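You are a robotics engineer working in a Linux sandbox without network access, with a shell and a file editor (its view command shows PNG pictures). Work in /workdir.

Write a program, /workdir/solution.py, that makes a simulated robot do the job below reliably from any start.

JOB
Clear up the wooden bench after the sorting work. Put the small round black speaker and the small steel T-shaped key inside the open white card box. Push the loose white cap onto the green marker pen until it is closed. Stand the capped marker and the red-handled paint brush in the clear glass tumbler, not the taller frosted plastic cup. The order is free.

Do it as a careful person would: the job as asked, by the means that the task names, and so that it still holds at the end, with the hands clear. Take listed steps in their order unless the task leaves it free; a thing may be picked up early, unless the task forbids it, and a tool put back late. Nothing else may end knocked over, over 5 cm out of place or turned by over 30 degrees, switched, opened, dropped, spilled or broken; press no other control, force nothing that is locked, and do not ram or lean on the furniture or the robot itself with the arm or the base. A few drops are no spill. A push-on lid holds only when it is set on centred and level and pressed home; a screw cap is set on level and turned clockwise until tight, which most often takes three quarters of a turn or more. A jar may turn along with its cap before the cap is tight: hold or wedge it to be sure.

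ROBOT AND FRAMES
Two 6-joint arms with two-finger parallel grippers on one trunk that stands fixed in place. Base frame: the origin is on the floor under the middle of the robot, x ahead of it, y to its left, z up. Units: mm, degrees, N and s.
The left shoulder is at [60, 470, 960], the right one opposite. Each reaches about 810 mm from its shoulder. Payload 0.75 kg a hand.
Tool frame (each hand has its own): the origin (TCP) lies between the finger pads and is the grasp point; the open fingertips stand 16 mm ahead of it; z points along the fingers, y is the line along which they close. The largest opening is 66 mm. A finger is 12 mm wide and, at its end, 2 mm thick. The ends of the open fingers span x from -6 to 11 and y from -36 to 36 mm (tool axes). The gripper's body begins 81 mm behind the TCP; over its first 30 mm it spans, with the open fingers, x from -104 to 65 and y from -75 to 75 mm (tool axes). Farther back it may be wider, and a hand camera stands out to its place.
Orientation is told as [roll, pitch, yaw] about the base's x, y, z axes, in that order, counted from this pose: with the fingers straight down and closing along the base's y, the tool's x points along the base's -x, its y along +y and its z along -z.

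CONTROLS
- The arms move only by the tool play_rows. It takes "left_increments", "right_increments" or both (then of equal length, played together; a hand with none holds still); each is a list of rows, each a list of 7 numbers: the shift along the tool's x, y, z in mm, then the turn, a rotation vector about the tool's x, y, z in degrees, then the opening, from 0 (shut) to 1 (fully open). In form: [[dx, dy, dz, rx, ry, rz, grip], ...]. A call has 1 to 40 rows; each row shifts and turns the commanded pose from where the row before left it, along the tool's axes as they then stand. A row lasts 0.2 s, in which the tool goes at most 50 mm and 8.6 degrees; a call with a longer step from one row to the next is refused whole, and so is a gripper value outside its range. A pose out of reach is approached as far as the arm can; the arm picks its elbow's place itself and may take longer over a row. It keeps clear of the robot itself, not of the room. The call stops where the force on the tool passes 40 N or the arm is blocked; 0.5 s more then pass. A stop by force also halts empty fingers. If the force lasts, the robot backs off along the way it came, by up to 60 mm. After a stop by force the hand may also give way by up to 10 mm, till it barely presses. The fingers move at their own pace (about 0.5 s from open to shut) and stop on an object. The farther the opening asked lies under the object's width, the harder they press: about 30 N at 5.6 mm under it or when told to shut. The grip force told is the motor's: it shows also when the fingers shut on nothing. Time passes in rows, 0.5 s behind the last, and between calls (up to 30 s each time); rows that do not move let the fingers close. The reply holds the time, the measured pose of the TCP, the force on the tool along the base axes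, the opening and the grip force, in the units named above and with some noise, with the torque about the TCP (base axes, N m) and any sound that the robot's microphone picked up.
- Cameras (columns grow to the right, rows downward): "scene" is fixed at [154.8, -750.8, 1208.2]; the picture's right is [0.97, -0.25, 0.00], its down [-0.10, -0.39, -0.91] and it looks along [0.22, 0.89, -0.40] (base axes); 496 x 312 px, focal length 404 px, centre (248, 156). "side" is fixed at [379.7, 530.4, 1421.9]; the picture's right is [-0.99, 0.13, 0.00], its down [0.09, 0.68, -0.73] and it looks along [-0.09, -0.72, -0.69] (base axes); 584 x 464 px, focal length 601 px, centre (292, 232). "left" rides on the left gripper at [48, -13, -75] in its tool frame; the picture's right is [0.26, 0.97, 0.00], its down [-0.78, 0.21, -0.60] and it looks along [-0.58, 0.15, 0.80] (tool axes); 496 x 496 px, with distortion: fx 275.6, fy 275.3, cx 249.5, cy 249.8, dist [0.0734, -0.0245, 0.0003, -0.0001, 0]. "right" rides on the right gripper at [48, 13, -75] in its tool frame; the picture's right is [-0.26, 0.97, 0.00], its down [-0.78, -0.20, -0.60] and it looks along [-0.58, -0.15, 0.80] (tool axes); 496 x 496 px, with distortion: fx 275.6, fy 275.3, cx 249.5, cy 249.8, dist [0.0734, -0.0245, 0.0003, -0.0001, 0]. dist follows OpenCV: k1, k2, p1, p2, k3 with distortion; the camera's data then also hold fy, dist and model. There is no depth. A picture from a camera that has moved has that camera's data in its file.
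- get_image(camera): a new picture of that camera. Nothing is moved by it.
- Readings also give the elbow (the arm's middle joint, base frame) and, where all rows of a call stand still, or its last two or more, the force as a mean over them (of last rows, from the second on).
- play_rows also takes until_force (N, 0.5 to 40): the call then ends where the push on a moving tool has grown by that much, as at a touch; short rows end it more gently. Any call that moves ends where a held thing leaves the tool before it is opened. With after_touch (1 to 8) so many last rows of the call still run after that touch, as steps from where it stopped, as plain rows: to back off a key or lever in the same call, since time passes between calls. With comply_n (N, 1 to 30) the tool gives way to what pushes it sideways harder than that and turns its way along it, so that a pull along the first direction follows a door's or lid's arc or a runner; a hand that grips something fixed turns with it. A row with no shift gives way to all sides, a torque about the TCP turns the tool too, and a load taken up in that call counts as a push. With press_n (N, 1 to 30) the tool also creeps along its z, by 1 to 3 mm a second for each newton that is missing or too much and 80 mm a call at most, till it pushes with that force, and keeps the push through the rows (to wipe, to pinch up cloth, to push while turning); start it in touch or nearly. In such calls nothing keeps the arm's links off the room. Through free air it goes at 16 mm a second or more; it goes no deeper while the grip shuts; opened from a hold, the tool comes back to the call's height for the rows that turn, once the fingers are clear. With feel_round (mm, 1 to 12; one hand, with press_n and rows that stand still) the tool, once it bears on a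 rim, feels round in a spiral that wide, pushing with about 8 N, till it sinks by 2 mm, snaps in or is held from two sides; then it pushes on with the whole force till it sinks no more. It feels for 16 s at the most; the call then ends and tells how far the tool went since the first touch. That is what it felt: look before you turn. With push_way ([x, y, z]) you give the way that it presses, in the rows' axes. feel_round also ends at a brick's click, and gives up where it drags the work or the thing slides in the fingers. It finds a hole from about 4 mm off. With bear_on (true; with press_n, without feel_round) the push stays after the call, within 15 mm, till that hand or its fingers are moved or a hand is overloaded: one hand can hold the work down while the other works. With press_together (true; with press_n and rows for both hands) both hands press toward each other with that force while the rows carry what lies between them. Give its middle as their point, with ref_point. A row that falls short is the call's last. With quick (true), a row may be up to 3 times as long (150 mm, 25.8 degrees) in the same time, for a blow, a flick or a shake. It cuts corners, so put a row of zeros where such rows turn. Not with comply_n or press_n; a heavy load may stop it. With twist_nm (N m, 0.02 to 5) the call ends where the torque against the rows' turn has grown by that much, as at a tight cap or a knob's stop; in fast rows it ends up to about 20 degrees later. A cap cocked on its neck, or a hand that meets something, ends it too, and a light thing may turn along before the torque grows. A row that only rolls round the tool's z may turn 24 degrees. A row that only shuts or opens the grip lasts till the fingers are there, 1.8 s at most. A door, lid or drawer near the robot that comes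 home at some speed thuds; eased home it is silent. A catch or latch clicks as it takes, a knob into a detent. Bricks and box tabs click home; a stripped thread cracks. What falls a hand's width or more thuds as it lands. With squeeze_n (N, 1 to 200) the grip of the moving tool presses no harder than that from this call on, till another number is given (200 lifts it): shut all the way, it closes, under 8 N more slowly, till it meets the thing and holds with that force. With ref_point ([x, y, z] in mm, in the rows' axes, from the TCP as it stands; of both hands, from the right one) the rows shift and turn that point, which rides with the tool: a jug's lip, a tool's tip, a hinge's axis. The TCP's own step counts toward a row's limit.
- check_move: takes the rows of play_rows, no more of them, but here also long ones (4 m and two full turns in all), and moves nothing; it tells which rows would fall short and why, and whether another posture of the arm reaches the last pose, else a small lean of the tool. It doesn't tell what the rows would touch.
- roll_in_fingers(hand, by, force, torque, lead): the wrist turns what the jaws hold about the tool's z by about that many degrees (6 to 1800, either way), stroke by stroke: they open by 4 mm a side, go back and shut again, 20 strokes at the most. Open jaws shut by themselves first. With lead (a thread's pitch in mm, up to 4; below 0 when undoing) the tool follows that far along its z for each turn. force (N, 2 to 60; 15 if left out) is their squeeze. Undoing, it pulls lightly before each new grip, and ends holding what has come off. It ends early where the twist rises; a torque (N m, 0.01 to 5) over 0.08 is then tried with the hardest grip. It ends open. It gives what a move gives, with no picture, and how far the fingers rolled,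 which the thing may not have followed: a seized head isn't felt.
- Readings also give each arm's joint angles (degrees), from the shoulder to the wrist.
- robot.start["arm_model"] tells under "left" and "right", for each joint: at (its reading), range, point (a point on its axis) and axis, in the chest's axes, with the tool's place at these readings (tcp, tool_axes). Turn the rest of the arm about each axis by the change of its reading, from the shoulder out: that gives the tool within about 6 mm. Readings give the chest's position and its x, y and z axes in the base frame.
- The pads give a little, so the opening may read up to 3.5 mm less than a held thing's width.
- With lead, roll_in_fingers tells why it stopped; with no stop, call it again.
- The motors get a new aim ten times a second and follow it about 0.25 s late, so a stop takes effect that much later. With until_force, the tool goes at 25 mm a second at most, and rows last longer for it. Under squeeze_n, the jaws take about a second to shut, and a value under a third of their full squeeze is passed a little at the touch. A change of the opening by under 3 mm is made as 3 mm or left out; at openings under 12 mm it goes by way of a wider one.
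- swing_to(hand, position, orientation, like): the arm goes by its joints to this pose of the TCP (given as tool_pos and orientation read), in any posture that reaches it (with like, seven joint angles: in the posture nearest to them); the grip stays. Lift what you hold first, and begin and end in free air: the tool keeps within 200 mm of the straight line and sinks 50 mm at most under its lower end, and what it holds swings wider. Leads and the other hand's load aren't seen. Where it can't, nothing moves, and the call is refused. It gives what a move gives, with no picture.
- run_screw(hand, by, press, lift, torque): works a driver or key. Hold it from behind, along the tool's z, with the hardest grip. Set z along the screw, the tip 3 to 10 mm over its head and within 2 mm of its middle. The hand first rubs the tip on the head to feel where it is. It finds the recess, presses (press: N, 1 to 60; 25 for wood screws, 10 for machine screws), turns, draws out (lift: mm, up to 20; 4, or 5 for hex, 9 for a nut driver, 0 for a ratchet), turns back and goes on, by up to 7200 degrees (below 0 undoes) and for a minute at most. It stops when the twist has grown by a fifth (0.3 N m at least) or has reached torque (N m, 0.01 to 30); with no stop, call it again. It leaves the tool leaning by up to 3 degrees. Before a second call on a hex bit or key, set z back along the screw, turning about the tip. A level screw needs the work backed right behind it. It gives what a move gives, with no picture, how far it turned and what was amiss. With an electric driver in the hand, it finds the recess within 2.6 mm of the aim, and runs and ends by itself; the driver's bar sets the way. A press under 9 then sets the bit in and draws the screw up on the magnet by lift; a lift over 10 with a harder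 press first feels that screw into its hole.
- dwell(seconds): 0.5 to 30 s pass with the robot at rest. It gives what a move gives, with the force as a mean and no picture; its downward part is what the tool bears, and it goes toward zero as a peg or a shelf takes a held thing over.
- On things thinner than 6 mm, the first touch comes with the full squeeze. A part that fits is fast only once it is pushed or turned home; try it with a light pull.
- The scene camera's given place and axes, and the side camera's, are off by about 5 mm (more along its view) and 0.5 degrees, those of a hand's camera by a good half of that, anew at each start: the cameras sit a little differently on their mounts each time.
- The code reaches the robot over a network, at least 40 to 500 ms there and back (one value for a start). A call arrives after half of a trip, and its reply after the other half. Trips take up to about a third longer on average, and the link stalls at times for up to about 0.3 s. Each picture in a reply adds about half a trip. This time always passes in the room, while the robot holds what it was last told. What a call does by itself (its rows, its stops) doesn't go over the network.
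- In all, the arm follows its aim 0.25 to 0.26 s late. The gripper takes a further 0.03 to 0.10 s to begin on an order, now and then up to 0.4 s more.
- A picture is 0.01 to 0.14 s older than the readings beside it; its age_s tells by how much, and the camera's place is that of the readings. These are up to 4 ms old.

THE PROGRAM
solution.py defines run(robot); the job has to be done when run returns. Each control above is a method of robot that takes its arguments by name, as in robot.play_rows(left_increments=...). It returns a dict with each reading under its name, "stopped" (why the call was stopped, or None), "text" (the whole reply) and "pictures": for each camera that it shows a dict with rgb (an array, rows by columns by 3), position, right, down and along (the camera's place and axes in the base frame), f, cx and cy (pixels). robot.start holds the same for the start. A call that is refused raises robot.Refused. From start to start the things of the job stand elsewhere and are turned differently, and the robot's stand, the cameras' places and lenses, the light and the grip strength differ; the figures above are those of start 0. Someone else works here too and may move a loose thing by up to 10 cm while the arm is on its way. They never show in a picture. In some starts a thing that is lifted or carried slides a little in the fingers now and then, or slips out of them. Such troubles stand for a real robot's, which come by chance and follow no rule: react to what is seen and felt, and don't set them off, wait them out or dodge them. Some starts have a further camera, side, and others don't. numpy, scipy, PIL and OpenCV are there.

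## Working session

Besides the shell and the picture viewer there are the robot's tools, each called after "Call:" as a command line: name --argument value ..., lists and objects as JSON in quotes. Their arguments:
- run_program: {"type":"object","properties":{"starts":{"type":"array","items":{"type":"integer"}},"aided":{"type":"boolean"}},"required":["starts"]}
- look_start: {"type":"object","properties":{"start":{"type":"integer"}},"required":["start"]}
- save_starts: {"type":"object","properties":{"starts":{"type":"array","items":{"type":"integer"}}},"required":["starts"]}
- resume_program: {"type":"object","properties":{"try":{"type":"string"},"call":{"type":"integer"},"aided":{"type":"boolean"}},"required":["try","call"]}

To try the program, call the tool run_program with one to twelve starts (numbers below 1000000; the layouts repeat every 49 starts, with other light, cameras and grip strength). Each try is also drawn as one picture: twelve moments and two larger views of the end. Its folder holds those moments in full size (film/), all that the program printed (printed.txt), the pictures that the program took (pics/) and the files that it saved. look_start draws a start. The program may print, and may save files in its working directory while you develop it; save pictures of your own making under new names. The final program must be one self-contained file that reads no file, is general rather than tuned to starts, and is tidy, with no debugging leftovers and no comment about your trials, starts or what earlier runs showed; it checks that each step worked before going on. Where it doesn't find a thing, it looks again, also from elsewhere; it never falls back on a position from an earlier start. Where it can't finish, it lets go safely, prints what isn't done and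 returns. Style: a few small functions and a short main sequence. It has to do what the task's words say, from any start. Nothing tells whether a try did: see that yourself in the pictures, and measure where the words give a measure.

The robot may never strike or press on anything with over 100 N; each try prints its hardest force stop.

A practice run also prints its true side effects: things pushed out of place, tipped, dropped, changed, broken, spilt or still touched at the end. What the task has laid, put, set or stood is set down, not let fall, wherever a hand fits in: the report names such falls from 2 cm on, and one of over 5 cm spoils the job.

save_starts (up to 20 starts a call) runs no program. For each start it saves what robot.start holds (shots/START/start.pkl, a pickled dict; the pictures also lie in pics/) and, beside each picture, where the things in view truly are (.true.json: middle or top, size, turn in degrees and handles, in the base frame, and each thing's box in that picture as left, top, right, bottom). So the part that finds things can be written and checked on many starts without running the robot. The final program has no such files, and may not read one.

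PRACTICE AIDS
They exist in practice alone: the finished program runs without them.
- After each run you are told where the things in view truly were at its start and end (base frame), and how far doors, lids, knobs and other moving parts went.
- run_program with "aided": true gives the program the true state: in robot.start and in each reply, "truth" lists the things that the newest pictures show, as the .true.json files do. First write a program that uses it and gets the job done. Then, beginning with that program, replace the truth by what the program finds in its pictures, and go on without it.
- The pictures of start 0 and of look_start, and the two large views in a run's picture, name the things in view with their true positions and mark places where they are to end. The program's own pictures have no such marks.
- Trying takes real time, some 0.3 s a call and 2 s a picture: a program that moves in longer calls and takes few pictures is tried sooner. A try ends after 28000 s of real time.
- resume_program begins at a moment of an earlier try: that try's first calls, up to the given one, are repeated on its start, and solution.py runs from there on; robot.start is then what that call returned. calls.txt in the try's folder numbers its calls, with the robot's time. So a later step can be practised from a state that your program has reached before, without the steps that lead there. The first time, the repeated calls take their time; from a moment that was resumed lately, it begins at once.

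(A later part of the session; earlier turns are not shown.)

```bash
cd /workdir; cat src/c_view.py src/d_things.py src/e_find.py
```

```text
# ---------------------------------------------------------------- pictures and self-calibration

TONE_AXES = np.float32([[1 / 3, 1 / 3, 1 / 3], [1, -1, 0], [0, -1, 1]]).T  # light, red, blue
CALIBRATION_SPREAD = np.array([1, 1, 1, 3, 3, 3, 3, 3, 3, 0.25, 0.25, 0.25, 2, 2, 2, 0.2, 0.2])


class View:
    """A hand camera's picture, placed by its arm's present calibration."""

    def __init__(self, arm, picture):
        self.arm, self.read_q = arm, arm.read_q
        self.rgb = np.ascontiguousarray(picture["rgb"])
        self.tones = cv2.GaussianBlur(np.log(self.rgb + np.float32(12)) @ TONE_AXES, (0, 0), 0.7)
        axes = np.column_stack([picture["right"], picture["down"], picture["along"]])
        read = pose(picture["position"] - arm.shoulder, Rotation.from_matrix(axes).as_matrix())
        self.mount = inv(links(self.read_q)[2]) @ read
        self.focal = np.array([picture["f"], picture.get("fy", picture["f"])])
        self.centre = np.array([picture["cx"], picture["cy"]])
        self.dist = np.array(picture.get("dist", np.zeros(5)), float)
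        self.place()
        own = fingers(arm.width + 1)
        own[:, 1] -= 0.06 * np.sign(own[:, 1]) * np.minimum(own[:, 2], 0)
        balls = np.vstack([moved(arm.tool, own), arm.other.as_obstacle()])
        self.balls = moved(inv(self.camera), balls)
        self.free = self.free_pixels()

    def camera_for(self, errors):
        tool = self.arm.base_for(errors) @ links(self.read_q + errors[:6])[2]
        return tool @ shift(errors[6:9]) @ self.mount @ turn(errors[9:12])

    def place(self):
        self.camera = self.camera_for(self.arm.errors)
        self.eye = self.camera[:3, 3]

    def free_pixels(self):
        """A mask of the pixels that show nothing of the robot."""
        size = self.rgb.shape[1::-1]
        grid = np.stack(np.meshgrid(*(np.arange(0.5, n, 2) for n in size)), -1)
        rays = unit(np.c_[self.undistort(grid), np.ones(grid.size // 2)])
        centres, radii = self.balls[:, :3], 1.15 * self.balls[:, 3:] + 1.5
        cones = centres / np.sqrt(np.maximum((centres ** 2).sum(1, keepdims=True) - radii ** 2, 1))
        clear = (np.float32(rays) @ np.float32(cones.T)).max(1) < 1
        return cv2.resize(clear.reshape(grid.shape[:2]).astype(np.uint8), size)

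    def shows(self, points):
        """Whether each point is in the picture with nothing of the robot in front of it."""
        local = apply(inv(self.camera), points)
        centres, radii = self.balls[:, :3], self.balls[:, 3]
        along = unit(local) @ centres.T
        last = np.clip(along, 0, np.linalg.norm(local, axis=1, keepdims=True) - 3)
        hidden = ((centres ** 2).sum(1) - 2 * last * along + last ** 2 < radii ** 2).any(1)
        pixels = self.project(points)
        return ~hidden & ((pixels > 3) & (pixels < np.subtract(self.rgb.shape[1::-1], 4))).all(1)

    def project(self, points):
        """Pixels of these points; far outside the picture for those out of view."""
        local = apply(inv(self.camera), points)
        flat = local[..., :2] / np.maximum(local[..., 2:], 1e-3)
        r2 = np.minimum((flat ** 2).sum(-1, keepdims=True), 2.5)
        pixels = flat * (1 + self.dist[0] * r2 + self.dist[1] * r2 ** 2) * self.focal + self.centre
        return np.clip(pixels, -2000, 2500)

    def sample(self, pixels):
        """The tones at these rows of pixels, and whether each is free."""
        pixels = pixels.astype(np.float32)
        return (cv2.remap(self.tones, pixels, None, cv2.INTER_LINEAR, borderMode=cv2.BORDER_REPLICATE),
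                cv2.remap(self.free, pixels, None, cv2.INTER_NEAREST) > 0)

    def undistort(self, pixels):
        flat = (np.reshape(pixels, (-1, 1, 2)) - self.centre) / self.focal
        return cv2.undistortPoints(flat, np.eye(3), self.dist).reshape(-1, 2)


def features(view):
    grey = cv2.GaussianBlur(cv2.cvtColor(view.rgb, cv2.COLOR_RGB2GRAY), (0, 0), 0.7)
    mask = cv2.erode(view.free, np.ones((9, 9)))
    sift = cv2.SIFT_create(1200, contrastThreshold=0.012, enable_precise_upscale=True)
    points, marks = sift.detectAndCompute(grey, mask)
    if len(points) < 10:
        return np.zeros((2, 2)), np.zeros((2, 128), np.float32)
    return view.undistort([p.pt for p in points]), np.sqrt(marks / marks.sum(1, keepdims=True))


def matches(first, second):
    """Index pairs of the features that two pictures share."""
    apart = 1 - first[1] @ second[1].T
    best, two = apart.argmin(1), np.partition(apart, 1, axis=1)
    mutual = apart.argmin(0)[best] == np.arange(len(best))
    found = np.nonzero(mutual & (two[:, 0] < 0.55 * two[:, 1]))[0]
    if len(found) >= 12:
        _, fits = cv2.findEssentialMat(first[0][found], second[0][best[found]], np.eye(3),
                                       cv2.RANSAC, 0.99, 0.005, 200)
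        if fits is not None and fits.sum() >= 12:
            return np.column_stack([found, best[found]])[fits[:, 0] > 0]
    return np.zeros((0, 2), int)


def sightings(views):
    """For each sighting of a landmark in three or more views: view, landmark, image point."""
    found = [features(view) for view in views]
    first = np.cumsum([0] + [len(f[0]) for f in found])
    pairs = np.vstack([matches(found[i], found[j]) + first[[i, j]]
                       for i, j in itertools.combinations(range(len(views)), 2)])
    graph = sparse.coo_matrix((np.ones(len(pairs)), pairs.T), shape=(first[-1],) * 2)
    mark = sparse.csgraph.connected_components(graph, directed=False)[1]
    seen_in = np.repeat(np.arange(len(views)), np.diff(first))
    distinct = np.bincount(np.unique(np.column_stack([mark, seen_in]), axis=0)[:, 0])
    keep = ((distinct >= 3) & (distinct == np.bincount(mark)))[mark]
    if keep.sum() < 200:
        raise Trouble("the hand cameras see too little to calibrate the arms")
    points = np.vstack([f[0] for f in found])
    return seen_in[keep], np.unique(mark[keep], return_inverse=True)[1], points[keep]


def summed(index, values):
    out = np.zeros((index.max() + 1,) + values.shape[1:])
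    np.add.at(out, index, values)
    return out


def triangulate(cameras, mark, flat):
    rays = unit(np.einsum("nij,nj->ni", cameras[:, :3, :3], np.c_[flat, np.ones(len(flat))]))
    across = 1.001 * np.eye(3) - rays[:, :, None] * rays[:, None]
    aim = across @ (cameras[:, :3, 3] + 400 * rays)[..., None]
    return np.linalg.solve(summed(mark, across), summed(mark, aim))[..., 0]


def camera_motion(view, arms):
    """How the camera shifts and turns (own axes; mm, rad) with each calibration value."""
    out = np.zeros((6, len(arms), len(CALIBRATION_SPREAD)))
    for k, step in enumerate(np.eye(len(CALIBRATION_SPREAD)) * 0.01):
        change = inv(view.camera) @ view.camera_for(view.arm.errors + step)
        spin = (change - change.T)[[2, 0, 1], [1, 2, 0]] / 2
        out[:, arms.index(view.arm), k] = np.r_[change[:3, 3], spin] / 0.01
    return out.reshape(6, -1)


def adjust(arms, views, seen_in, mark, flat, places, tolerance):
    """One robust Gauss-Newton step on the arms' errors and the landmarks; gives the misfits."""
    cameras = np.array([view.camera for view in views])[seen_in]
    local = np.einsum("nji,nj->ni", cameras[:, :3, :3], places[mark] - cameras[:, :3, 3])
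    depth, focal = np.maximum(local[:, 2:], 30), views[0].focal[0]
    miss = (local[:, :2] / depth - flat) * focal
    size = np.where(local[:, 2] > 60, np.linalg.norm(miss, axis=1), 1e3)
    weight = (1 / np.hypot(tolerance, size))[:, None, None]
    by_local = np.concatenate([np.tile(np.eye(2), (len(flat), 1, 1)),
                               -(local[:, :2] / depth)[..., None]], 2) * (focal / depth)[..., None]
    by_local, miss = by_local * weight, miss[..., None] * weight
    by_place = by_local @ cameras[:, :3, :3].transpose(0, 2, 1)
    by_error = np.concatenate([-by_local, np.cross(by_local, local[:, None])], 2)
    by_error = by_error @ np.array([camera_motion(view, arms) for view in views])[seen_in]
    own = np.linalg.inv(summed(mark, by_place.transpose(0, 2, 1) @ by_place) + np.eye(3) / 150 ** 2)
    shared = summed(mark, by_place.transpose(0, 2, 1) @ by_error)
    pull = summed(mark, by_place.transpose(0, 2, 1) @ miss)
    errors = np.concatenate([arm.errors for arm in arms])
    prior = np.tile(4 / CALIBRATION_SPREAD ** 2, len(arms))
    by_error, tied = by_error.reshape(-1, len(errors)), (own @ shared).reshape(-1, len(errors))
    normal = by_error.T @ by_error + np.diag(prior) - tied.T @ shared.reshape(tied.shape)
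    step = -np.linalg.solve(normal, by_error.T @ miss.ravel() + prior * errors - tied.T @ pull.ravel())
    places -= (own @ (pull + (shared @ step)[..., None]))[..., 0]
    for arm, value in zip(arms, (errors + step).reshape(len(arms), -1)):
        arm.set_errors(value)
    for view in views:
        view.place()
    return size


def calibrate(arms, views):
    """Finds the joints' zero errors and the cameras' seats; gives the well-seen landmarks."""
    seen_in, mark, flat = sightings(views)
    for tolerances in ([30, 30, 15, 8, 4], [4, 2, 2, 1, 1, 0.7, 0.7, 0.7]):
        places = triangulate(np.array([view.camera for view in views])[seen_in], mark, flat)
        for tolerance in tolerances:
            misfit = adjust(arms, views, seen_in, mark, flat, places, tolerance)
    if np.median(misfit) > 1.2:
        raise Trouble("the arms' calibration does not fit the pictures")
    rays = unit(places[mark] - np.array([view.eye for view in views])[seen_in])
    count = np.bincount(mark)
    parallax = 1 - np.linalg.norm(summed(mark, rays), axis=1) / count
    return places[(summed(mark, misfit) / count < 1) & (parallax > 0.004)]


# ---------------------------------------------------------------- the things' shapes

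UPSIDE_DOWN, LYING = turn(X, 180), turn(X, 90)


class Part:
    """A cone or wedge along z between two half sizes; ink says how its outline shows."""

    def __init__(self, ink, low, high, size, top_size=None, square=False):
        self.ink = ink
        angles = np.linspace(0, 2 * np.pi, 20, endpoint=False)
        ring = [[1, 1], [-1, 1], [-1, -1], [1, -1]] if square else np.c_[np.cos(angles), np.sin(angles)]
        self.rings = np.array([np.c_[np.multiply(ring, half), np.full(len(ring), z)]
                               for z, half in ((low, size), (high, top_size or size))])
        self.corners = self.rings.reshape(-1, 3)

    def skin(self):
        """Points about 3 mm apart on the side walls."""
        def between(a, b):
            return np.linspace(a, b, int(np.linalg.norm(a - b, axis=-1).max() / 3) + 2)
        return between(*between(self.rings, np.roll(self.rings, 1, 1)).swapaxes(0, 1)).reshape(-1, 3)


class Thing:
    """A thing's shape and where it is: pose on the bench, or hold in the frame of a hand."""

    def __init__(self, name, parts, rests, turns=360):
        self.name, self.turns = name, turns
        self.pose = self.hold = self.last_place = None
        self.shape(parts, rests)

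    def shape(self, parts, rests):
        self.parts = parts
        self.points = np.vstack([part.skin() for part in parts])
        self.half = np.ptp(self.points, axis=0) / 2
        self.centre = self.points.min(0) + self.half
        self.tree = cKDTree(self.points)
        self.balls = np.c_[self.points, np.zeros(len(self.points))][::len(self.points) // 80]
        self.rests = [rest @ shift(-self.centre) for rest in rests]
        self.rests = [shift(0, 0, -apply(rest, self.points)[:, 2].min()) @ rest for rest in self.rests]

    @property
    def middle(self):
        return apply(self.pose, self.centre)

    def distance(self, points, radii=0):
        """How far each point or ball is from the surface; farther ones are judged by the bounds."""
        local = (points - self.pose[:3, 3]) @ self.pose[:3, :3]
        away = np.sqrt((np.maximum(np.abs(local - self.centre) - self.half, 0) ** 2).sum(1))
        near = away < radii + 20
        if near.any():
            away[near] = self.tree.query(local[near])[0]
        return away - radii

    def width(self, along):
        return 2 * self.points[np.abs(self.points[:, 2] - along) < 2, 0].max()


BARREL = [Part("green", -53.5, -41.5, 8.5), Part("pale", -41.5, 16, 8.5), Part("green", 16, 30.5, 8.5)]
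NECK = [Part("pale", 33.5, 47.5, 5.4, 3.8), Part("green", 47.5, 54.5, 1.8, 0.9)]
SEATED_CAP = [Part("pale", 33.5, 69.5, 8.5)]
BRUSH_HANDLE = [(-85, 3), (-74, 7.5), (-52, 10), (-18, 7.5), (-3, 9.5), (10, 16), (15, 16)]
BOX_HEIGHT, TUMBLER_HEIGHT = 58, 92
FLOORS = {"box": 2, "tumbler": 15}


def make_things():
    handle = [Part("red", low, high, (a, 4), (b, 4), square=True)
              for (low, a), (high, b) in zip(BRUSH_HANDLE, BRUSH_HANDLE[1:])]
    return [
        Thing("marker", BARREL + NECK, [LYING]),
        Thing("brush", handle + [Part("pale", 15, 48, (16.5, 6.5), square=True),
                                 Part("dark", 48, 85, (17, 6), (19, 5), square=True)], [LYING]),
        Thing("box", [Part("pale", 0, BOX_HEIGHT, (55.5, 35.5), square=True),
                      Part("light line", BOX_HEIGHT, BOX_HEIGHT, (54.5, 34.5), square=True)], [UPRIGHT], 180),
        Thing("tumbler", [Part(None, 0, TUMBLER_HEIGHT, 29, 37),
                          Part("dark line", TUMBLER_HEIGHT, TUMBLER_HEIGHT, 39)], [UPRIGHT], 0),
        Thing("cup", [Part("pale", 0, 126, 41, 29), Part(None, 126, 126.1, 29, 1)], [UPRIGHT], 0),
        Thing("speaker", [Part("dark", 0, 9, 10.5), Part("dark", 9, 12, 11, 20),
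                          Part("dark", 12, 15, 20)], [UPRIGHT, UPSIDE_DOWN], 0),
        Thing("cap", [Part("pale", 0, 36, 8.5), Part("hole", 0, 0, 5.5)], [UPRIGHT, LYING], 180),
        Thing("key", [Part("steel", -30.5, -6.5, 1.7), Part("steel", -6.5, 24, 2.6, square=True),
                      Part("dark", 24, 30, (12.4, 2.7), square=True)], [LYING])]


# ---------------------------------------------------------------- fitting a shape to pictures

def edge_strength(ink, tones):
    """How much the rows of tones, from inside to outside, look like this ink's edge at each place."""
    inner, outer = np.roll(tones, 3, 1), np.roll(tones, -3, 1)
    if ink.endswith("line"):
        ridge = (tones - (np.roll(inner, 2, 1) + np.roll(outer, -2, 1)) / 2)[..., 0]
        strength = ridge * (2.5 if ink == "light line" else -2.5)
    elif ink == "pale":
        strength = np.linalg.norm((inner - outer) * [1, 2.5, 2.5], axis=-1) - 0.08
    else:
        strength = (inner - outer) @ {"dark": -X, "hole": -X, "steel": [-1.5, -2, 2], "red": Y, "green": -Y}[ink]
    return np.maximum(strength / (np.abs(strength) + 0.25), -0.1)


def outline(thing, at, view):
    """For each part: its ink, points on its visible outline and their normals in the picture."""
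    hulls = []
    for part in thing.parts:
        if part.ink:
            corners = apply(at, part.corners)
            pixels = view.project(corners)
            order = cv2.convexHull(pixels.astype(np.float32), returnPoints=False)[:, 0]
            sides = np.roll(pixels[order], -1, 0) - pixels[order]
            depth = np.linalg.norm(corners.mean(0) - view.eye)
            hulls.append((part.ink, corners[order], pixels[order], sides, depth))
    for ink, corners, pixels, sides, depth in hulls:
        run = np.r_[0, np.cumsum(np.linalg.norm(sides, axis=1))]
        steps = np.interp(np.arange(1, run[-1], max(3, run[-1] / 70)), run, np.arange(len(run)))
        side, share = steps.astype(int), steps[:, None] % 1
        points = corners[side] * (1 - share) + np.roll(corners, -1, 0)[side] * share
        normals = unit(sides[side, ::-1] * [1, -1])
        outside = view.project(points) + 0.7 * normals
        shown = np.ones(len(points), bool)
        for its_ink, _, its_pixels, its_sides, its_depth in hulls:
            if its_pixels is not pixels and "line" not in ink + its_ink and (its_ink == ink or its_depth < depth):
                shown &= ((outside[:, None] - its_pixels) * its_sides[:, ::-1] * [1, -1]).sum(-1).max(1) > 0
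        if shown.any():
            yield ink, points[shown], normals[shown]


def edge_evidence(thing, at, views, frame, reach):
    """For each outline point: the edge's strength along its normal, and its run with a change of pose."""
    rows, runs, inks, total = [], [], [], 1
    offsets = np.arange(-reach - 3, reach + 3.1, 0.5)
    for view in views:
        for ink, points, normals in outline(thing, at, view):
            pixels = view.project(points)
            tones = view.sample(pixels[:, None] + offsets[:, None] * normals[:, None])[0]
            seen = view.shows(points)
            slope = np.stack([((view.project(points + 0.1 * way) - pixels) * normals).sum(1) * 10
                              for way in frame[:3, :3].T], 1)
            rows.append(edge_strength(ink, tones)[seen, 6:-6])
            runs.append(np.c_[slope, np.radians(np.cross(apply(inv(frame), points), slope))][seen])
            inks += [ink] * seen.sum()
            total += len(seen)
    return rows, runs, np.array(inks), len(inks) / total


def fit(thing, guess, views, frame, spread):
    """Shifts and turns the guess, along frame's axes by about spread, onto the edges in the views.

    Gives the pose, and the share of its outline that lies on an edge, for the worst shown ink.
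    """
    for scale in (1, 0.3, 0.1):
        reach = int(np.clip(30 * scale, 3, 30))
        rows, runs, inks, seen = edge_evidence(thing, guess, views, frame, reach)
        if len(inks) < 12 or seen < 0.15:
            return guess, 0.0
        rows, runs, best = np.vstack(rows), np.vstack(runs), np.zeros(6)
        for step in np.outer([1, 0.5, 0.25, 0.1], spread) * scale:
            blur = np.sqrt(np.mean((runs * step) ** 2) * 6) / 2
            smooth = ndimage.gaussian_filter1d(rows, blur + 0.01, axis=1, mode="constant")
            trials = np.vstack([best, best + step * RANDOM.normal(size=(400, 6))])
            places = np.clip(np.rint(2 * (trials @ runs.T + reach)), 0, 4 * reach).astype(int)
            found = smooth[np.arange(len(rows)), places]
            choice = np.argmax(found.mean(1) - 0.003 * ((trials / np.add(spread, 1e-6)) ** 2).sum(1))
            best = trials[choice]
        guess = frame @ shift(best[:3]) @ turn(best[3:]) @ inv(frame) @ guess
    peaks = (rows > 0.22) & (rows >= 0.92 * ndimage.maximum_filter1d(rows, 7, axis=1))
    support = ndimage.maximum_filter1d(peaks, 3, axis=1)[np.arange(len(rows)), places[choice]]
    return guess, min(support[inks == ink].mean() for ink in set(inks) if np.mean(inks == ink) > 0.12)


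def fit_on_bench(thing, guess, views, spread):
    middle = apply(guess, thing.centre)
    return fit(thing, guess, views, shift(middle), [spread, spread, 0, 0, 0, 1.5 * spread])


# ---------------------------------------------------------------- searching the bench

CELL = 2
GRID = np.stack(np.meshgrid(np.arange(-80.0, 440, CELL), np.arange(-500.0, 500, CELL), [0.0],
                            indexing="ij"), -1)[:, :, 0]


class Chart:
    """What some views show of the bench, as seen from straight above."""

    def __init__(self, views, wall):
        self.views, self.wall, self.levels = views, wall, {}

    def tones(self, height):
        """The views' median tones, less the wood's, in a level plane; nan where none sees it."""
        if height not in self.levels:
            layers = [np.full(GRID.shape, np.nan, np.float32)]
            for view in self.views:
                tones, free = view.sample(view.project(GRID + height * Z))
                free &= np.linalg.norm(GRID - view.eye, axis=-1) < 2 * view.eye[2]
                wood = free & (GRID[..., 0] > 0) & (GRID[..., 0] < self.wall)
                if wood.sum() > 500:
                    layers.append(np.where(free[..., None], tones - np.median(tones[wood], 0), np.nan))
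            middle = np.isfinite(layers).sum(0, keepdims=True) // 2
            self.levels[height] = np.take_along_axis(np.sort(layers, 0), middle, 0)[0]
        return self.levels[height]

    def ink(self, ink, height):
        """How much, from 0 to 1, each cell shows this ink on something of that height."""
        if ink.endswith("line") or ink == "steel":
            light = np.nan_to_num(self.tones(height if height > 20 else 5)[..., 0])
            thin = cv2.MORPH_TOPHAT if ink == "light line" else cv2.MORPH_BLACKHAT
            return np.clip(4 * cv2.morphologyEx(light, thin, np.ones((5, 5))), 0, 1)
        amounts = []
        for level in (5, min(height, BOX_HEIGHT) if height > 20 else 5):
            light, red, blue = np.moveaxis(np.nan_to_num(self.tones(level)), -1, 0)
            amounts.append({"dark": (-light - 0.1) / 0.55, "red": red / 0.7, "green": -red / 0.7,
                            "pale": np.minimum((blue - red) / 0.18, 1.5 + 2 * light)}[ink])
        return np.clip(np.minimum(*amounts), 0, 1)

    def wood(self):
        light, red, blue = np.moveaxis(self.tones(5), -1, 0)
        return (red > -0.09) & (red < 0.25) & (blue > -0.09) & (blue < 0.1) & (light > -0.9)

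    def edges(self):
        """The turn of the wood's strip, and the places of its front and back edge."""
        cells = GRID[self.wood() & (np.abs(GRID[..., 1]) < 350)]
        found = []
        for angle in np.arange(-12, 12, 0.25):
            counts, places = np.histogram(cells @ turn(Z, angle)[:3, 0], np.arange(-121, 480, CELL))
            rise = np.convolve(counts, [1] * 5 + [-1] * 5, "same")
            front = np.argmax(rise * (places[:-1] < 30))
            back = np.argmin(rise * (places[:-1] > self.wall - 40))
            found.append((rise[front] - rise[back], angle, places[front], places[back]))
        return max(found)[1:]

    def candidates(self, thing, rest, count=6):
        """The poses in this rest at which the chart looks most like the thing."""
        height = round(apply(rest, thing.points)[:, 2].max())
        maps = {part.ink: self.ink(part.ink, height) for part in thing.parts if part.ink not in (None, "hole")}
        spins = [turn(Z, angle) @ rest for angle in range(0, max(thing.turns, 1), 10)]
        scores = np.array([[cv2.filter2D(shown, -1, stencil(thing, at, ink)) for ink, shown in maps.items()]
                           for at in spins])
        scores = (scores.mean(1) + scores.min(1)) / 2
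        best = np.where((GRID[..., 0] > -8) & (GRID[..., 0] < self.wall - 5) & (np.abs(GRID[..., 1]) < 440), scores.max(0), 0)
        for _ in range(count):
            cell = np.unravel_index(best.argmax(), best.shape)
            if best[cell] > 0.1:
                yield shift(GRID[cell]) @ spins[scores[:, cell[0], cell[1]].argmax()], best[cell]
            best[np.linalg.norm(GRID - GRID[cell], axis=-1) < 25] = 0


def stencil(thing, at, ink):
    """A filter that answers with 1 to the top view of this ink's parts and to nothing around them."""
    half = int(np.abs(apply(at, thing.points)[:, :2]).max() / CELL) + 5
    inside = np.zeros((2 * half + 1,) * 2, np.uint8)
    for part in thing.parts:
        if part.ink == ink:
            hull = cv2.convexHull((16 * (apply(at, part.corners)[:, 1::-1] / CELL + half)).astype(np.int32))
            if ink.endswith("line"):
                cv2.polylines(inside, [hull], True, 255, 1, cv2.LINE_AA, 4)
            else:
                cv2.fillConvexPoly(inside, hull, 255, cv2.LINE_8, 4)
    around = cv2.dilate(inside, np.ones((9, 9))) - cv2.dilate(inside, np.ones((3, 3)))
    return inside / inside.sum() - 1.5 * around / around.sum()


def best_views(views, thing, at):
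    """The few views that show this pose fully and from nearest."""
    points = apply(at, thing.balls[:, :3])
    worth = [view.shows(points).mean() ** 3 / np.linalg.norm(view.eye - points[0])
             for view in views]
    return [views[k] for k in np.argsort(worth)[-5:]]
```

```bash
cd /workdir; cat src/f_room.py src/g_pick.py
```

```text
# ---------------------------------------------------------------- the room and ways through it

CLUTTER_HEIGHT = 30


class Room:
    """The arms, the bench and the things on it.

    The bench's frame has z up from its top and x from its front edge toward the wall.
    """

    def __init__(self, robot):
        self.robot = robot
        self.arms = [Arm(robot, "left"), Arm(robot, "right")]
        self.arms[0].other, self.arms[1].other = self.arms[::-1]
        self.wall = 480.0
        self.survey = []
        self.things = make_things()

    def __getitem__(self, name):
        return next(thing for thing in self.things if thing.name == name)

    def change_frame(self, frame):
        for arm in self.arms:
            arm.stand = inv(frame) @ arm.stand
            arm.set_errors(arm.errors)
        for view in self.survey:
            view.place()

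    def picture(self, arm):
        picture = self.robot.get_image(camera=arm.name)["pictures"][arm.name]
        return View(arm, picture)

    def clearance(self, arm, q, opening=None, touching=()):
        """The least distance from the arm and its load to what it is not meant to touch."""
        balls = arm.balls(q, max(arm.width, arm.opening) if opening is None else opening)
        if arm.load:
            balls = np.vstack([moved(arm.tool_at(q) @ arm.load.hold, arm.load.balls), balls])
        centres, radii = balls[:, :3], balls[:, 3]
        low = -len(PALM_BALLS) - 7 if "bench" in touching else 0
        robot = moved(arm.stand, TRUNK_BALLS) if "other arm" in touching else arm.other.as_obstacle()
        return min((self.wall - centres[:, 0] - radii).min(), (centres[:, 2] - radii)[low:].min() - CLUTTER_HEIGHT,
                   between(balls, robot), between(balls[:-7], arm.upper_balls(q)),
                   *(thing.distance(centres, radii).min() for thing in self.standing(touching)))

    def route(self, arm, goal):
        """Joint angles to pass through on a free way to the goal."""
        margin = min(25, self.clearance(arm, arm.q), self.clearance(arm, goal)) - 4

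        def free(a, b):
            steps = np.linspace(a, b, int(np.abs((b - a) * [2, 2, 2, 1, 1, 1]).max() / 4) + 2)
            return all(self.clearance(arm, q) > margin for q in RANDOM.permutation(steps))

        if free(arm.q, goal):
            return [goal]
        trees = [[arm.q]], [[goal]]
        for spread in np.linspace(4, 40, 250):
            via = arm.q + RANDOM.uniform() * (goal - arm.q) + RANDOM.normal(0, spread, 6)
            via = np.clip(via - [0, spread / 2, 0, 0, 0, 0], JOINT_LOW, JOINT_HIGH)
            if self.clearance(arm, via) < margin + 10:
                continue
            ways = [min(tree, key=lambda way: np.linalg.norm(way[-1] - via)) for tree in trees]
            joined = [free(way[-1], via) for way in ways]
            if all(joined):
                return ways[0][1:] + [via] + ways[1][::-1]
            for tree, way in itertools.compress(zip(trees, ways), joined):
                tree.append(way + [via])
        raise Trouble(f"the {arm.name} arm finds no free way")

    def travel(self, arm, goal):
        stops = [arm.q] + self.route(arm, goal)
        stopped = arm.follow([q for a, b in zip(stops, stops[1:]) for q in arm.arc(a, b)])
        if stopped or gap(arm.tool, arm.tool_at(goal))[0] > 30:
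            raise Trouble(f"the {arm.name} arm was stopped on its way: {stopped}")

    def park(self, arm):
        """Takes the arm out of the way to its own side; a load stays over the bench."""
        side = np.sign(arm.shoulder[1])
        goal = arm.solve(arm.stand @ shift(290, side * 380, 1060) @ FINGERS_DOWN)
        if arm.load:
            goal = nearest(arm, self.viewpoints(arm, [110, side * 230, 0], 110, (0, 25)) or [goal])
        if np.abs(goal - arm.q).max() > 5:
            self.travel(arm, goal)

    def in_sight(self, arm, q, target, touching=()):
        """Whether the hand's camera has a free line to the target in this posture."""
        line = np.linspace(apply(arm.tool_at(q), CAMERA_PLACE), target, 25)[:-1]
        robot = arm.other.as_obstacle() if "other arm" not in touching else moved(arm.stand, TRUNK_BALLS)
        return ((cdist(line, robot[:, :3]) > robot[:, 3] + 10).all()
                and all(thing.distance(line).min() > 15 for thing in self.standing(touching)))

    def viewpoints(self, arm, target, reach, slant, touching=()):
        """Free postures in which the fingers point at the target from about that far away."""
        postures = []
        for farther in np.linspace(0, 300, 600):
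            aim = shift(target) @ lean(RANDOM.uniform(*slant) + farther / 15) @ turn(Z, RANDOM.uniform(0, 360))
            q = arm.solve(aim @ FINGERS_DOWN @ shift(0, 0, -reach - max(farther - 60, 0)))
            if (q is not None and q[2] > 45 and (np.abs(q[[3, 5]]) < 125).all()
                    and self.clearance(arm, q) > 30 and self.in_sight(arm, q, target, touching)):
                postures.append(q)
            if len(postures) == 30:
                break
        return postures

    def standing(self, but=()):
        """The things that are known to be on the bench."""
        return [thing for thing in self.things if thing.pose is not None and thing not in but]


def nearest(arm, postures):
    return postures[cdist(postures, [arm.q]).argmin()]


def survey_view(room, arm, target, reach):
    """Takes a picture of the target from a posture unlike the earlier ones."""
    earlier = [view.read_q for view in room.survey if view.arm is arm] or [arm.q]
    postures = room.viewpoints(arm, target, reach, (5, 30))
    if postures:
        novelty = cdist(postures, earlier).min(1) - 0.25 * cdist(postures, [arm.q])[:, 0]
        room.travel(arm, postures[novelty.argmax()])
        room.survey.append(room.picture(arm))


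def bench_frame(marks):
    """The bench's frame and its depth, from the landmarks that lie in its top."""
    heights = marks[np.abs(marks[:, 2] + 40) < 140, 2]
    level = heights[np.argmax((np.abs(heights[:, None] - heights) < 4).sum(1))]
    ones, plane = np.c_[marks[:, :2], np.ones(len(marks))], np.array([0, 0, level])
    for tolerance in (8, 5, 3, 2, 2):
        top = np.abs(ones @ plane - marks[:, 2]) < tolerance
        plane = np.linalg.lstsq(ones[top], marks[top, 2], rcond=None)[0]
    level = shift(0, 0, plane[2]) @ turn(np.degrees([plane[1], -plane[0], 0]))
    flat = apply(inv(level), marks[top])
    flat = flat[cKDTree(flat).query(flat, 4)[0][:, -1] < 45]
    frames = [turn(Z, angle) for angle in np.arange(-85, 85, 0.25)]
    spans = np.array([np.percentile(flat @ frame[:3, 0], [0.2, 99.8]) for frame in frames])
    best = np.argmin(spans[:, 1] - spans[:, 0])
    return level @ frames[best] @ shift(spans[best, 0] * X), np.ptp(spans[best])


def measure_bench(room):
    frame, room.wall = bench_frame(calibrate(room.arms, room.survey))
    room.change_frame(frame)
    angle, front, back = Chart(room.survey, room.wall).edges()
    room.change_frame(turn(Z, angle) @ shift(front * X))
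    room.wall = back - front


def survey(room):
    """Looks over the bench, and from the pictures calibrates the arms and measures the bench."""
    for arm in room.arms:
        room.park(arm)
    for arm, side in zip(room.arms, (1, -1)):
        for along in (200, 120, 40, 0, 80, 160):
            survey_view(room, arm, [450, side * along, 0], 330)
        room.park(arm)
    measure_bench(room)
    for arm, side in zip(room.arms, (1, -1)):
        for along in (300, 220, 140, 60, -20, -100, 20, 180):
            survey_view(room, arm, [room.wall * RANDOM.uniform(0.25, 0.6), side * along, 0], 230)
        room.park(arm)
    measure_bench(room)


# ---------------------------------------------------------------- finding things

LEAST_SUPPORT = {"marker": 0.6, "brush": 0.36, "box": 0.35, "tumbler": 0.55, "cup": 0.33,
                 "speaker": 0.75, "cap": 0.65, "key": 0.58}


def identify(room, thing, chart):
    """Puts the thing where it fits the chart best; tells whether it fits anywhere."""
    found = []
    for rest in thing.rests:
        for guess, likeness in chart.candidates(thing, rest):
            at, support = fit_on_bench(thing, guess, best_views(chart.views, thing, guess), 3)
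            points = apply(at, thing.balls[:, :3])
            apart = all(np.mean(other.distance(points) < 6) < 0.25 for other in room.standing([thing]))
            if apart and support > LEAST_SUPPORT[thing.name]:
                found.append((likeness * support ** 2, at))
    note("id", thing.name, [round(float(f[0]), 2) for f in sorted(found, key=lambda pair: -pair[0])[:3]])
    if found:
        thing.pose = max(found, key=lambda pair: pair[0])[1]
    return bool(found)


def look_round(room, targets):
    """A chart from fresh views of these places, each by the nearer arm."""
    views = []
    for target in targets:
        arm = min(room.arms, key=lambda arm: np.linalg.norm(arm.base[:3, 3] - target) + 150 * bool(arm.load))
        room.park(arm.other)
        postures = room.viewpoints(arm, target, 300 if arm.load else 230, (0, 25))
        if postures:
            room.travel(arm, nearest(arm, postures[:3]))
            views.append(room.picture(arm))
    return Chart(views, room.wall)


def search(room, thing):
    """Looks for a thing around the place where it was last, then all along the bench."""
    rounds = [[[room.wall * across, along, 0] for along in range(-330, 331, 110) for across in (0.25, 0.6)]]
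    last = thing.last_place if thing.pose is None else thing.middle
    if last is not None:
        rounds.insert(0, [[np.clip(last[0] + across, 30, room.wall - 80), last[1] + along, 0]
                          for across, along in ((0, 0), (0, 70), (60, 0), (0, -70), (-60, 0))])
    for targets in rounds:
        if identify(room, thing, look_round(room, targets)):
            return
    thing.pose = None
    raise Trouble(f"the {thing.name} is not to be seen")


def confirm(room, thing, view):
    """Places the thing exactly by this view; where it is no longer there, searches for it."""
    at, support = max((fit_on_bench(thing, thing.pose, [view], spread) for spread in (2, 5)),
                      key=lambda pair: pair[1])
    note("look", thing.name, round(support, 2), np.round(gap(at, thing.pose), 1))
    if support < 0.85 * LEAST_SUPPORT[thing.name]:
        search(room, thing)
        raise Trouble(f"the {thing.name} was not where it had been seen")
    thing.pose = at


def fit_load(arm, view):
    """Where the held thing truly is, for it may have slid in the fingers."""
    guesses = [arm.held_at @ shift(0, 0, slid) for slid in (0, 0, -7, 7, -14, 14)]
    fits = [fit(arm.load, guess, [view], arm.tool, [2, 0.7, 2, 0.7, 4, 0.7]) for guess in guesses]
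    at, support = max(fits, key=lambda pair: pair[1] - 0.003 * gap(pair[0], arm.held_at)[0])
    note("load", arm.load.name, round(support, 2), np.round(gap(at, arm.held_at), 1))
    return at if support > 0.4 else arm.held_at


# ---------------------------------------------------------------- planning

def cheapest(cost, bounds, what):
    """The values within the bounds at which the cost is least, and that cost."""
    for size in (10, 20):
        found = optimize.differential_evolution(cost, bounds, strategy="randtobest1bin", popsize=size,
                                                maxiter=30, tol=0.02, atol=0.2, polish=False, seed=RANDOM)
        if found.fun < 500:
            note(what, found.x.round(), round(found.fun, 1))
            return found.x, found.fun
    raise Trouble(f"no way to {what}")


def strain(room, arm, tools, margin, opening=None, touching=()):
    """A cost for these tool poses: near 0 if all are easy and free, over 500 if one cannot be taken."""
    costs = []
    for tool in tools:
        q = joints_for(inv(arm.base) @ tool)
        if q is None:
            return 5000 + np.linalg.norm(apply(tool, -WRIST_TO_TCP * Z) - arm.base[:3, 3])
        excess = np.maximum(JOINT_LOW - q, q - JOINT_HIGH)
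        spare = room.clearance(arm, q, opening, ("other arm", *touching)) - margin
        fault = max(-spare, 0) + np.maximum(excess + 3, 0).sum()
        unease = np.maximum(excess + [0, 10, 20, 60, 20, 45], 0) @ [0, 0.1, 0.2, 0.03, 0.1, 0.03]
        costs.append(500 * (fault > 0) + 5 * fault + unease + 0.08 * max(10 - spare, 0) ** 2)
    return max(costs)


# ---------------------------------------------------------------- picking up

HOVER = 75
GRIPS = {  # best and farthest place along the thing's z, most sideways lean, its z in the hand if it lies
    "key": (8, 9, 4, None), "speaker": (13.4, 13.6, 4, None), "brush": (-52, -15, 8, [-0.79, 0, 0.61]),
    "marker": (-14, -15, 15, [-1, 0, 0]), "cap": (24, 25, 6, [0.79, 0, -0.61])}


def is_lying(at):
    return abs(at[2, 2]) < 0.7


def grip_pose(thing, along, heading, tilt, sideways):
    """A tool pose from which the fingers close on the thing; a lying one sets the heading."""
    if is_lying(thing.pose):
        heading = np.degrees(np.arctan2(thing.pose[1, 2], thing.pose[0, 2])) + 180 * (heading > 180)
    tool = (shift(apply(thing.pose, along * Z)) @ turn(Z, heading) @ turn(X, sideways) @ turn(Y, tilt)
            @ FINGERS_DOWN @ shift(-1, 0, -1))
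    half = thing.width(along) / 2 + 8
    tips = apply(tool, list(itertools.product((-6, 11), (-half, half), [16])))
    sunk = max(0, (0.3 if thing.name == "key" else 1.5) - tips[:, 2].min())
    return tool @ shift(0, 0, sunk / tool[2, 2])


def plan_grip(room, arm, thing, headings=(0, 360)):
    best, farthest, most, way = GRIPS[thing.name]

    def cost(values):
        along, _, slant, sideways = values
        tool = grip_pose(thing, *values)
        if way and is_lying(thing.pose):
            slant = np.degrees(np.arcsin(thing.pose[:3, 2] @ tool[:3, 2]) - np.arcsin(way[2]))
            slant = abs(slant) + 20 * (way[0] * thing.pose[:3, 2] @ tool[:3, 0] < 0)
        return (strain(room, arm, [tool, tool @ shift(0, 0, -30)], 4, thing.width(along) + 24, ("bench", thing))
                + strain(room, arm, [tool @ shift(0, 0, -HOVER)], 0, FULL_OPENING)
                + 0.3 * abs(slant) + 0.3 * abs(sideways) + 0.1 * abs(along - best))

    return cheapest(cost, [sorted((best, farthest)), headings, (-42, 42), (-most, most)], f"take the {thing.name}")


def pick(room, arm, thing, values):
    """Looks at the thing from close by, grips it and lifts it."""
    room.park(arm.other)
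    arm.opening = FULL_OPENING
    room.travel(arm, arm.solve(grip_pose(thing, *values) @ shift(0, 0, -HOVER)))
    confirm(room, thing, room.picture(arm))
    tool, width = grip_pose(thing, *values), thing.width(values[0])
    arm.opening = width + 24
    arm.glide(tool @ shift(0, 0, -14), 15)
    arm.glide(tool @ shift(0, 0, -4), 4)
    arm.settle(tool @ shift(0, 0, -4), 1.2)
    arm.glide(tool, 3)
    note("at", (inv(tool) @ arm.tool)[:3, 3].round(1))
    arm.grip(0)
    note("width", arm.width, width)
    if not 0.8 * width - 2 < arm.width < width + 6:
        arm.grip(FULL_OPENING)
        raise Trouble(f"the fingers missed the {thing.name}")
    hold = inv(arm.tool) @ thing.pose
    thing.hold = shift(0, -apply(hold, values[0] * Z)[1], 0) @ hold
    arm.load, thing.pose = thing, None
    arm.glide(shift(0, 0, 30) @ arm.tool @ shift(0, 0, -25), 12)


# ---------------------------------------------------------------- putting in

def put_pose(thing, vessel, x, y, fall, heading, *tilt):
    """Where the thing is let go: its lowest part at x, y in the vessel and fall above the floor."""
    upright = {"marker": UPRIGHT, "brush": UPSIDE_DOWN}.get(thing.name, thing.rests[0])
    at = turn([*tilt, 0]) @ turn(Z, heading) @ upright
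    points = apply(at, thing.points)
    lowest = points[:, 2].min()
    foot = points[points[:, 2] < lowest + 20].mean(0)
    return vessel.pose @ shift(x - foot[0], y - foot[1], FLOORS[vessel.name] + fall - lowest) @ at


def above(thing, vessel, at):
    """The shift that lifts the thing from this pose clear over the vessel."""
    return shift(0, 0, vessel.points[:, 2].max() + 22 - apply(at, thing.points)[:, 2].min())


def plan_put(room, arm, vessel):
    thing, in_box = arm.load, vessel.name == "box"
    opening = thing.width(GRIPS[thing.name][0]) + 5

    def cost(values):
        at = put_pose(thing, vessel, *values)
        tool, fall, tilt = at @ inv(thing.hold), values[2], np.hypot(*values[4:])
        if in_box:
            wish = 2 * max(apply(at, thing.centre)[2] - thing.rests[0][2, 3] - 15, 0) + 0.1 * tilt
        elif thing.name == "marker":
            outward = values[:2] @ unit(np.array([values[5], -values[4]]))
            wish = fall + abs(tilt - 12) + 0.5 * (12 - outward)
        else:
            wish = fall + 0.2 * tilt
        return (wish + strain(room, arm, [tool, shift(0, 0, 35) @ tool], 0, opening, ("bench",))
                + strain(room, arm, [above(thing, vessel, at) @ tool], 0, opening))

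    (x, y), falls, tilt = ((35, 15), (4, 33), 40) if in_box else ((15, 15), (2, 10), 20)
    return cheapest(cost, [(-x, x), (-y, y), falls, (0, 360), (-tilt, tilt), (-tilt, tilt)],
                    f"put the {thing.name} in the {vessel.name}")


def put(room, arm, vessel):
    """Takes the load over the vessel, looks at both, lowers it in and lets go."""
    thing = arm.load
    room.park(arm.other)
    values = plan_put(room, arm, vessel)[0]
    at = put_pose(thing, vessel, *values)
    room.travel(arm, arm.solve(above(thing, vessel, at) @ at @ inv(thing.hold)))
    view = room.picture(arm)
    confirm(room, vessel, view)
    thing.hold = inv(arm.tool) @ fit_load(arm, view)
    at = put_pose(thing, vessel, *values)
    tool, lift = at @ inv(thing.hold), above(thing, vessel, at)
    arm.glide(shift(0, 0, lift[2, 3] - 12) @ tool, 6)
    arm.glide(shift(0, 0, 8) @ tool, 10)
    arm.glide(tool, 4)
    note("inside", round(fit_on_bench(vessel, vessel.pose, [room.picture(arm)], 3)[1], 2))
    note("put", (arm.tool - tool)[:3, 3].round(1))
    thing.pose, arm.load = shift(0, 0, -values[2]) @ arm.held_at, None
    arm.grip(arm.width + (8 if vessel.name == "box" else 20))
    arm.glide(tool @ shift(0, 0, -30), 8)
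    arm.glide(shift(0, 0, 50) @ arm.tool, 15)
    room.picture(arm)
```

```bash
cd /workdir; cat src/h_mate.py src/z_main.py dev/logger.py
```

```text
# ---------------------------------------------------------------- capping the marker

PROBE = False
NECK_END, SEAT_DEPTH = 47.5 * Z, 14
STIFFNESS = np.array([150, 250, 280, 60, 150, 1e4])  # of the joints, N m / rad


def plan_meeting(room, arm, other, relation, way_in):
    """Tool poses at which the other hand meets what this one holds, turned about its axis at will."""
    thing = arm.load

    def tools(values):
        at = shift(values[:3]) @ turn(Z, values[3]) @ turn(Y, values[4]) @ turn(Z, values[5])
        return at @ inv(thing.hold), at @ turn(Z, values[6]) @ relation

    def cost(values):
        first, second = tools(values)
        total = strain(room, arm, [first], 15) + strain(room, other, [second, second @ way_in], 15)
        if total < 5000:
            mine, theirs = joints_for(inv(arm.base) @ first), joints_for(inv(other.base) @ second)
            total += 30 * max(0, 15 - between(arm.balls(mine, 30), other.balls(theirs, 30)))
            total += 0.3 * max(0, 95 - min(mine[2], theirs[2])) + 0.1 * max(0, 55 - min(mine[4], theirs[4]))
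        return total + 15 * abs(first[:3, 1] @ second[:3, 1]) + 0.05 * values[2] + 0.05 * abs(values[0] - 100)

    bounds = [(-50, room.wall - 100), (-300, 300), (60, 260), (-180, 180), (20, 100), (-180, 180), (-180, 180)]
    return tools(cheapest(cost, bounds, "bring the hands together")[0])


def neck_in_cap(marker_arm, cap_arm):
    """The end of the marker's neck in the frame of the cap, whose z points inward from its mouth."""
    return apply(inv(cap_arm.held_at) @ marker_arm.held_at, NECK_END)


def in_line(marker_arm, cap_arm, depth):
    """The pose of the cap's hand that sets the cap on the marker's axis, the neck so deep inside."""
    mouth = marker_arm.held_at @ shift(NECK_END - depth * Z)
    now = inv(mouth) @ cap_arm.held_at
    return mouth @ turn(Z, np.degrees(np.arctan2(now[1, 0], now[0, 0]))) @ inv(cap_arm.load.hold)


def sight_joint(room, marker_arm, cap_arm):
    """Measures with both cameras where the neck and the cap's mouth are."""
    views = [room.picture(marker_arm), room.picture(cap_arm)]
    for arm, point, (own, across) in ((marker_arm, NECK_END, views), (cap_arm, np.zeros(3), views[::-1])):
        at = fit_load(arm, own)
        seen, support = fit(arm.load, at, [across], shift(apply(at, point)), [1.5, 1.5, 1.5, 0, 0, 0])
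        ends = np.array([apply(at, point), apply(seen, point)])
        rays = unit(ends - [own.eye, across.eye])
        off_ray = 1.01 * np.eye(3) - rays[:, :, None] * rays[:, None]
        true = np.linalg.solve(off_ray.sum(0), (off_ray @ ends[..., None]).sum(0))[:, 0]
        note("across", round(support, 2), round(np.linalg.norm(true - ends[0]), 1))
        arm.load.hold = inv(arm.tool) @ shift(true - ends[0]) @ at


def centre_cap(marker_arm, cap_arm):
    """Brings the neck onto the cap's axis by the wrists alone, which stick less than the shoulders."""
    arms = marker_arm, cap_arm
    neck = apply(marker_arm.held_at, NECK_END)
    step = -cap_arm.held_at[:3, :2] @ neck_in_cap(*arms)[:2]
    wrists = [apply(arm.tool, -WRIST_TO_TCP * Z) for arm in arms]
    run = np.vstack([np.cross(np.eye(3), neck - wrists[0]), np.cross(np.eye(3), wrists[1] - neck)]).T
    spins = np.degrees(np.linalg.pinv(run) @ step).reshape(2, 3)
    marker_arm.follow(*([joints_for(inv(arm.base) @ shift(wrist) @ turn(spin) @ shift(-wrist) @ arm.tool)]
                        for arm, wrist, spin in zip(arms, wrists, spins)))


def enter(marker_arm, cap_arm):
    """Feeds the cap over the neck in short steps, centring it in between."""
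    trace = []
    for step in range(24):
        *aside, depth = neck_in_cap(marker_arm, cap_arm)
        trace.append(round(depth))
        if depth > 4:
            note("enter", trace, np.round(aside, 1))
            return
        if np.hypot(*aside) > 0.9 and step % 3 < 2:
            centre_cap(marker_arm, cap_arm)
        else:
            cap_arm.glide(shift(-4 * cap_arm.held_at[:3, 2]) @ cap_arm.tool, 4)
    note("enter", trace)
    raise Trouble("the cap does not go over the neck")


def yielding(arm, point, force):
    """How far the soft joints' aims must lead for the hand to push with this force at that point."""
    carried = apply(inv(arm.tool), point)
    runs = [apply(arm.tool_at(arm.q + step), carried) - point for step in np.degrees(np.eye(6) * 0.001)]
    return np.degrees(np.array(runs) @ force / STIFFNESS)


def press_home(marker_arm, cap_arm):
    """Presses harder and harder along the axis till the cap snaps home or slides in the fingers."""
    arms, mouth, marker_arm.heard = (marker_arm, cap_arm), cap_arm.held_at, ""
    per_newton = {arm: yielding(arm, mouth[:3, 3], way * mouth[:3, 2]) for arm, way in zip(arms, (1, -1))}
    starts, aims, trace = {arm: arm.q for arm in arms}, {arm: arm.q + arm.lead for arm in arms}, []
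    for force in np.arange(10, 41, 2.5):
        before, aims = aims, {arm: starts[arm] + force * per_newton[arm] for arm in arms}
        stopped = steer({arm: [*np.linspace(before[arm], aims[arm], 3), *[aims[arm]] * 3] for arm in arms})
        trace.append((force, round(neck_in_cap(*arms)[2], 1), *[round(np.linalg.norm(a.reply.get(a.name + "_mean force", a.force))) for a in arms], "S" * bool(stopped) + marker_arm.reply.get("heard", "")))
        if stopped:
            starts = aims = {arm: arm.q for arm in arms}
        if (marker_arm.heard and not PROBE) or neck_in_cap(*arms)[2] > SEAT_DEPTH + 4:
            break
    note("PRESS", marker_arm.heard, " ".join("/".join(map(str, t)) for t in trace), neck_in_cap(*arms).round(1), marker_arm.reply["left_gripper_force"], marker_arm.width, cap_arm.width)
    steer({arm: np.linspace(aims[arm], arm.q, 8) for arm in arms})
    marker_arm.lead = cap_arm.lead = np.zeros(6)
    return "snap" in marker_arm.heard


def put_cap_on(room, marker_arm, cap_arm):
    marker, cap = marker_arm.load, cap_arm.load
    way_in = cap.hold @ shift(0, 0, 55) @ inv(cap.hold)
    first, second = plan_meeting(room, marker_arm, cap_arm, shift(NECK_END - SEAT_DEPTH * Z) @ inv(cap.hold), way_in)
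    room.travel(marker_arm, marker_arm.solve(first))
    room.travel(cap_arm, cap_arm.solve(second @ way_in))
    sight_joint(room, marker_arm, cap_arm)
    cap_arm.glide(in_line(marker_arm, cap_arm, -15), 6)
    sight_joint(room, marker_arm, cap_arm)
    enter(marker_arm, cap_arm)
    if not press_home(marker_arm, cap_arm):
        raise Trouble("the cap did not snap home")
    at = fit_load(marker_arm, room.picture(marker_arm))
    marker.shape(BARREL + SEATED_CAP, [LYING])
    marker.hold, marker_arm.load, cap_arm.load = inv(cap_arm.tool) @ at, None, marker
    marker_arm.grip(45)
    marker_arm.glide(marker_arm.tool @ shift(0, 0, -55), 10)


# ---------------------------------------------------------------- the job

def note(*words):
    print(*words)


def by_reach(room, *things):
    return sorted(room.arms, key=lambda arm: sum(np.linalg.norm(arm.base[:3, 3] - thing.middle) for thing in things))


def plan_errand(room, thing, vessel):
    """The hand and grip with which the thing is most easily brought into the vessel."""
    plans = []
    for arm, headings in itertools.product(by_reach(room, thing, vessel), [(0, 180), (181, 360)]):
        with contextlib.suppress(Trouble):
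            values, cost = plan_grip(room, arm, thing, headings)
            arm.load, thing.hold = thing, inv(grip_pose(thing, *values)) @ thing.pose
            plans.append((cost + plan_put(room, arm, vessel)[1], arm, values))
        arm.load = None
        if plans and plans[-1][0] < 12:
            break
    if not plans:
        raise Trouble(f"no hand can bring the {thing.name} to the {vessel.name}")
    return min(plans, key=lambda plan: plan[0])[1:]


def holder(room, thing):
    return next((arm for arm in room.arms if arm.load is thing), None)


def stow(room, thing, vessel):
    for each in (vessel, thing):
        if each.pose is None and not holder(room, each):
            search(room, each)
    if not holder(room, thing):
        arm, values = plan_errand(room, thing, vessel)
        pick(room, arm, thing, values)
    put(room, holder(room, thing), vessel)


def cap_marker(room, marker, cap):
    cap_arm, marker_arm = by_reach(room, room["tumbler"])
    for arm, thing in ((cap_arm, cap), (marker_arm, marker)):
        if not arm.load:
            if thing.pose is None:
                search(room, thing)
            pick(room, arm, thing, plan_grip(room, arm, thing)[0])
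    put_cap_on(room, marker_arm, cap_arm)


def back_off(room):
    """After trouble, draws low hands up into free air."""
    for arm in room.arms:
        if room.clearance(arm, arm.q) < 4:
            arm.glide(shift(0, 0, 25) @ arm.tool @ shift(0, 0, -45), 10)


def persist(room, step, *names):
    for _ in range(3):
        try:
            step(room, *(room[name] for name in names))
            return True
        except Trouble as trouble:
            print("TROUBLE", trouble)
            if "snap" in str(trouble): raise
            back_off(room)
    return False


def run(robot):
    room = Room(robot)
    survey(room)
    chart = Chart(room.survey, room.wall)
    for thing in room.things:
        identify(room, thing, chart)
    save_state(room)
    persist(room, stow, "key", "box")
    persist(room, stow, "speaker", "box")
    persist(room, cap_marker, "marker", "cap")
    persist(room, stow, "marker", "tumbler")
    persist(room, stow, "brush", "tumbler")
    for arm in room.arms:
        room.park(arm)
import pickle as _pk
class _Log:
    def __init__(s,r): s._r=r;s.start=r.start;s.Refused=r.Refused;s.L=[('start',{},r.start)]
    def __getattr__(s,n):
        f=getattr(s._r,n)
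        def g(**k):
            o=f(**k);s.L.append((n,k,o));return o
        return g
_notes=[];_log=[]
def note(*w):
    _notes.append('%d '%(len(_log[0].L)-1)+' '.join(map(str,w)).replace('np.float64',''))
    if w[0] in ('PRESS',): print(_notes[-1])
def save_state(room):
    _pk.dump({t.name:(t.pose,t.hold) for t in room.things},open('things.pkl','wb'))
    _pk.dump((room.arms[0].stand,[a.errors for a in room.arms],room.wall),open('cal.pkl','wb'))
_run=run
def run(robot):
    np.set_printoptions(linewidth=200,suppress=True,precision=2)
    r=_Log(robot);_log[:]=[r];_notes.clear()
    try: _run(r)
    finally:
        for n,k,o in r.L:
            for c in [c for c in o.get('pictures',{}) if n!='get_image']: o['pictures'][c]['rgb']=o['pictures'][c]['rgb'] if n=='start' else None
        _pk.dump(r.L,open('log.pkl','wb'));open('notes.txt','w').write('\n'.join(_notes)+'\n')
```

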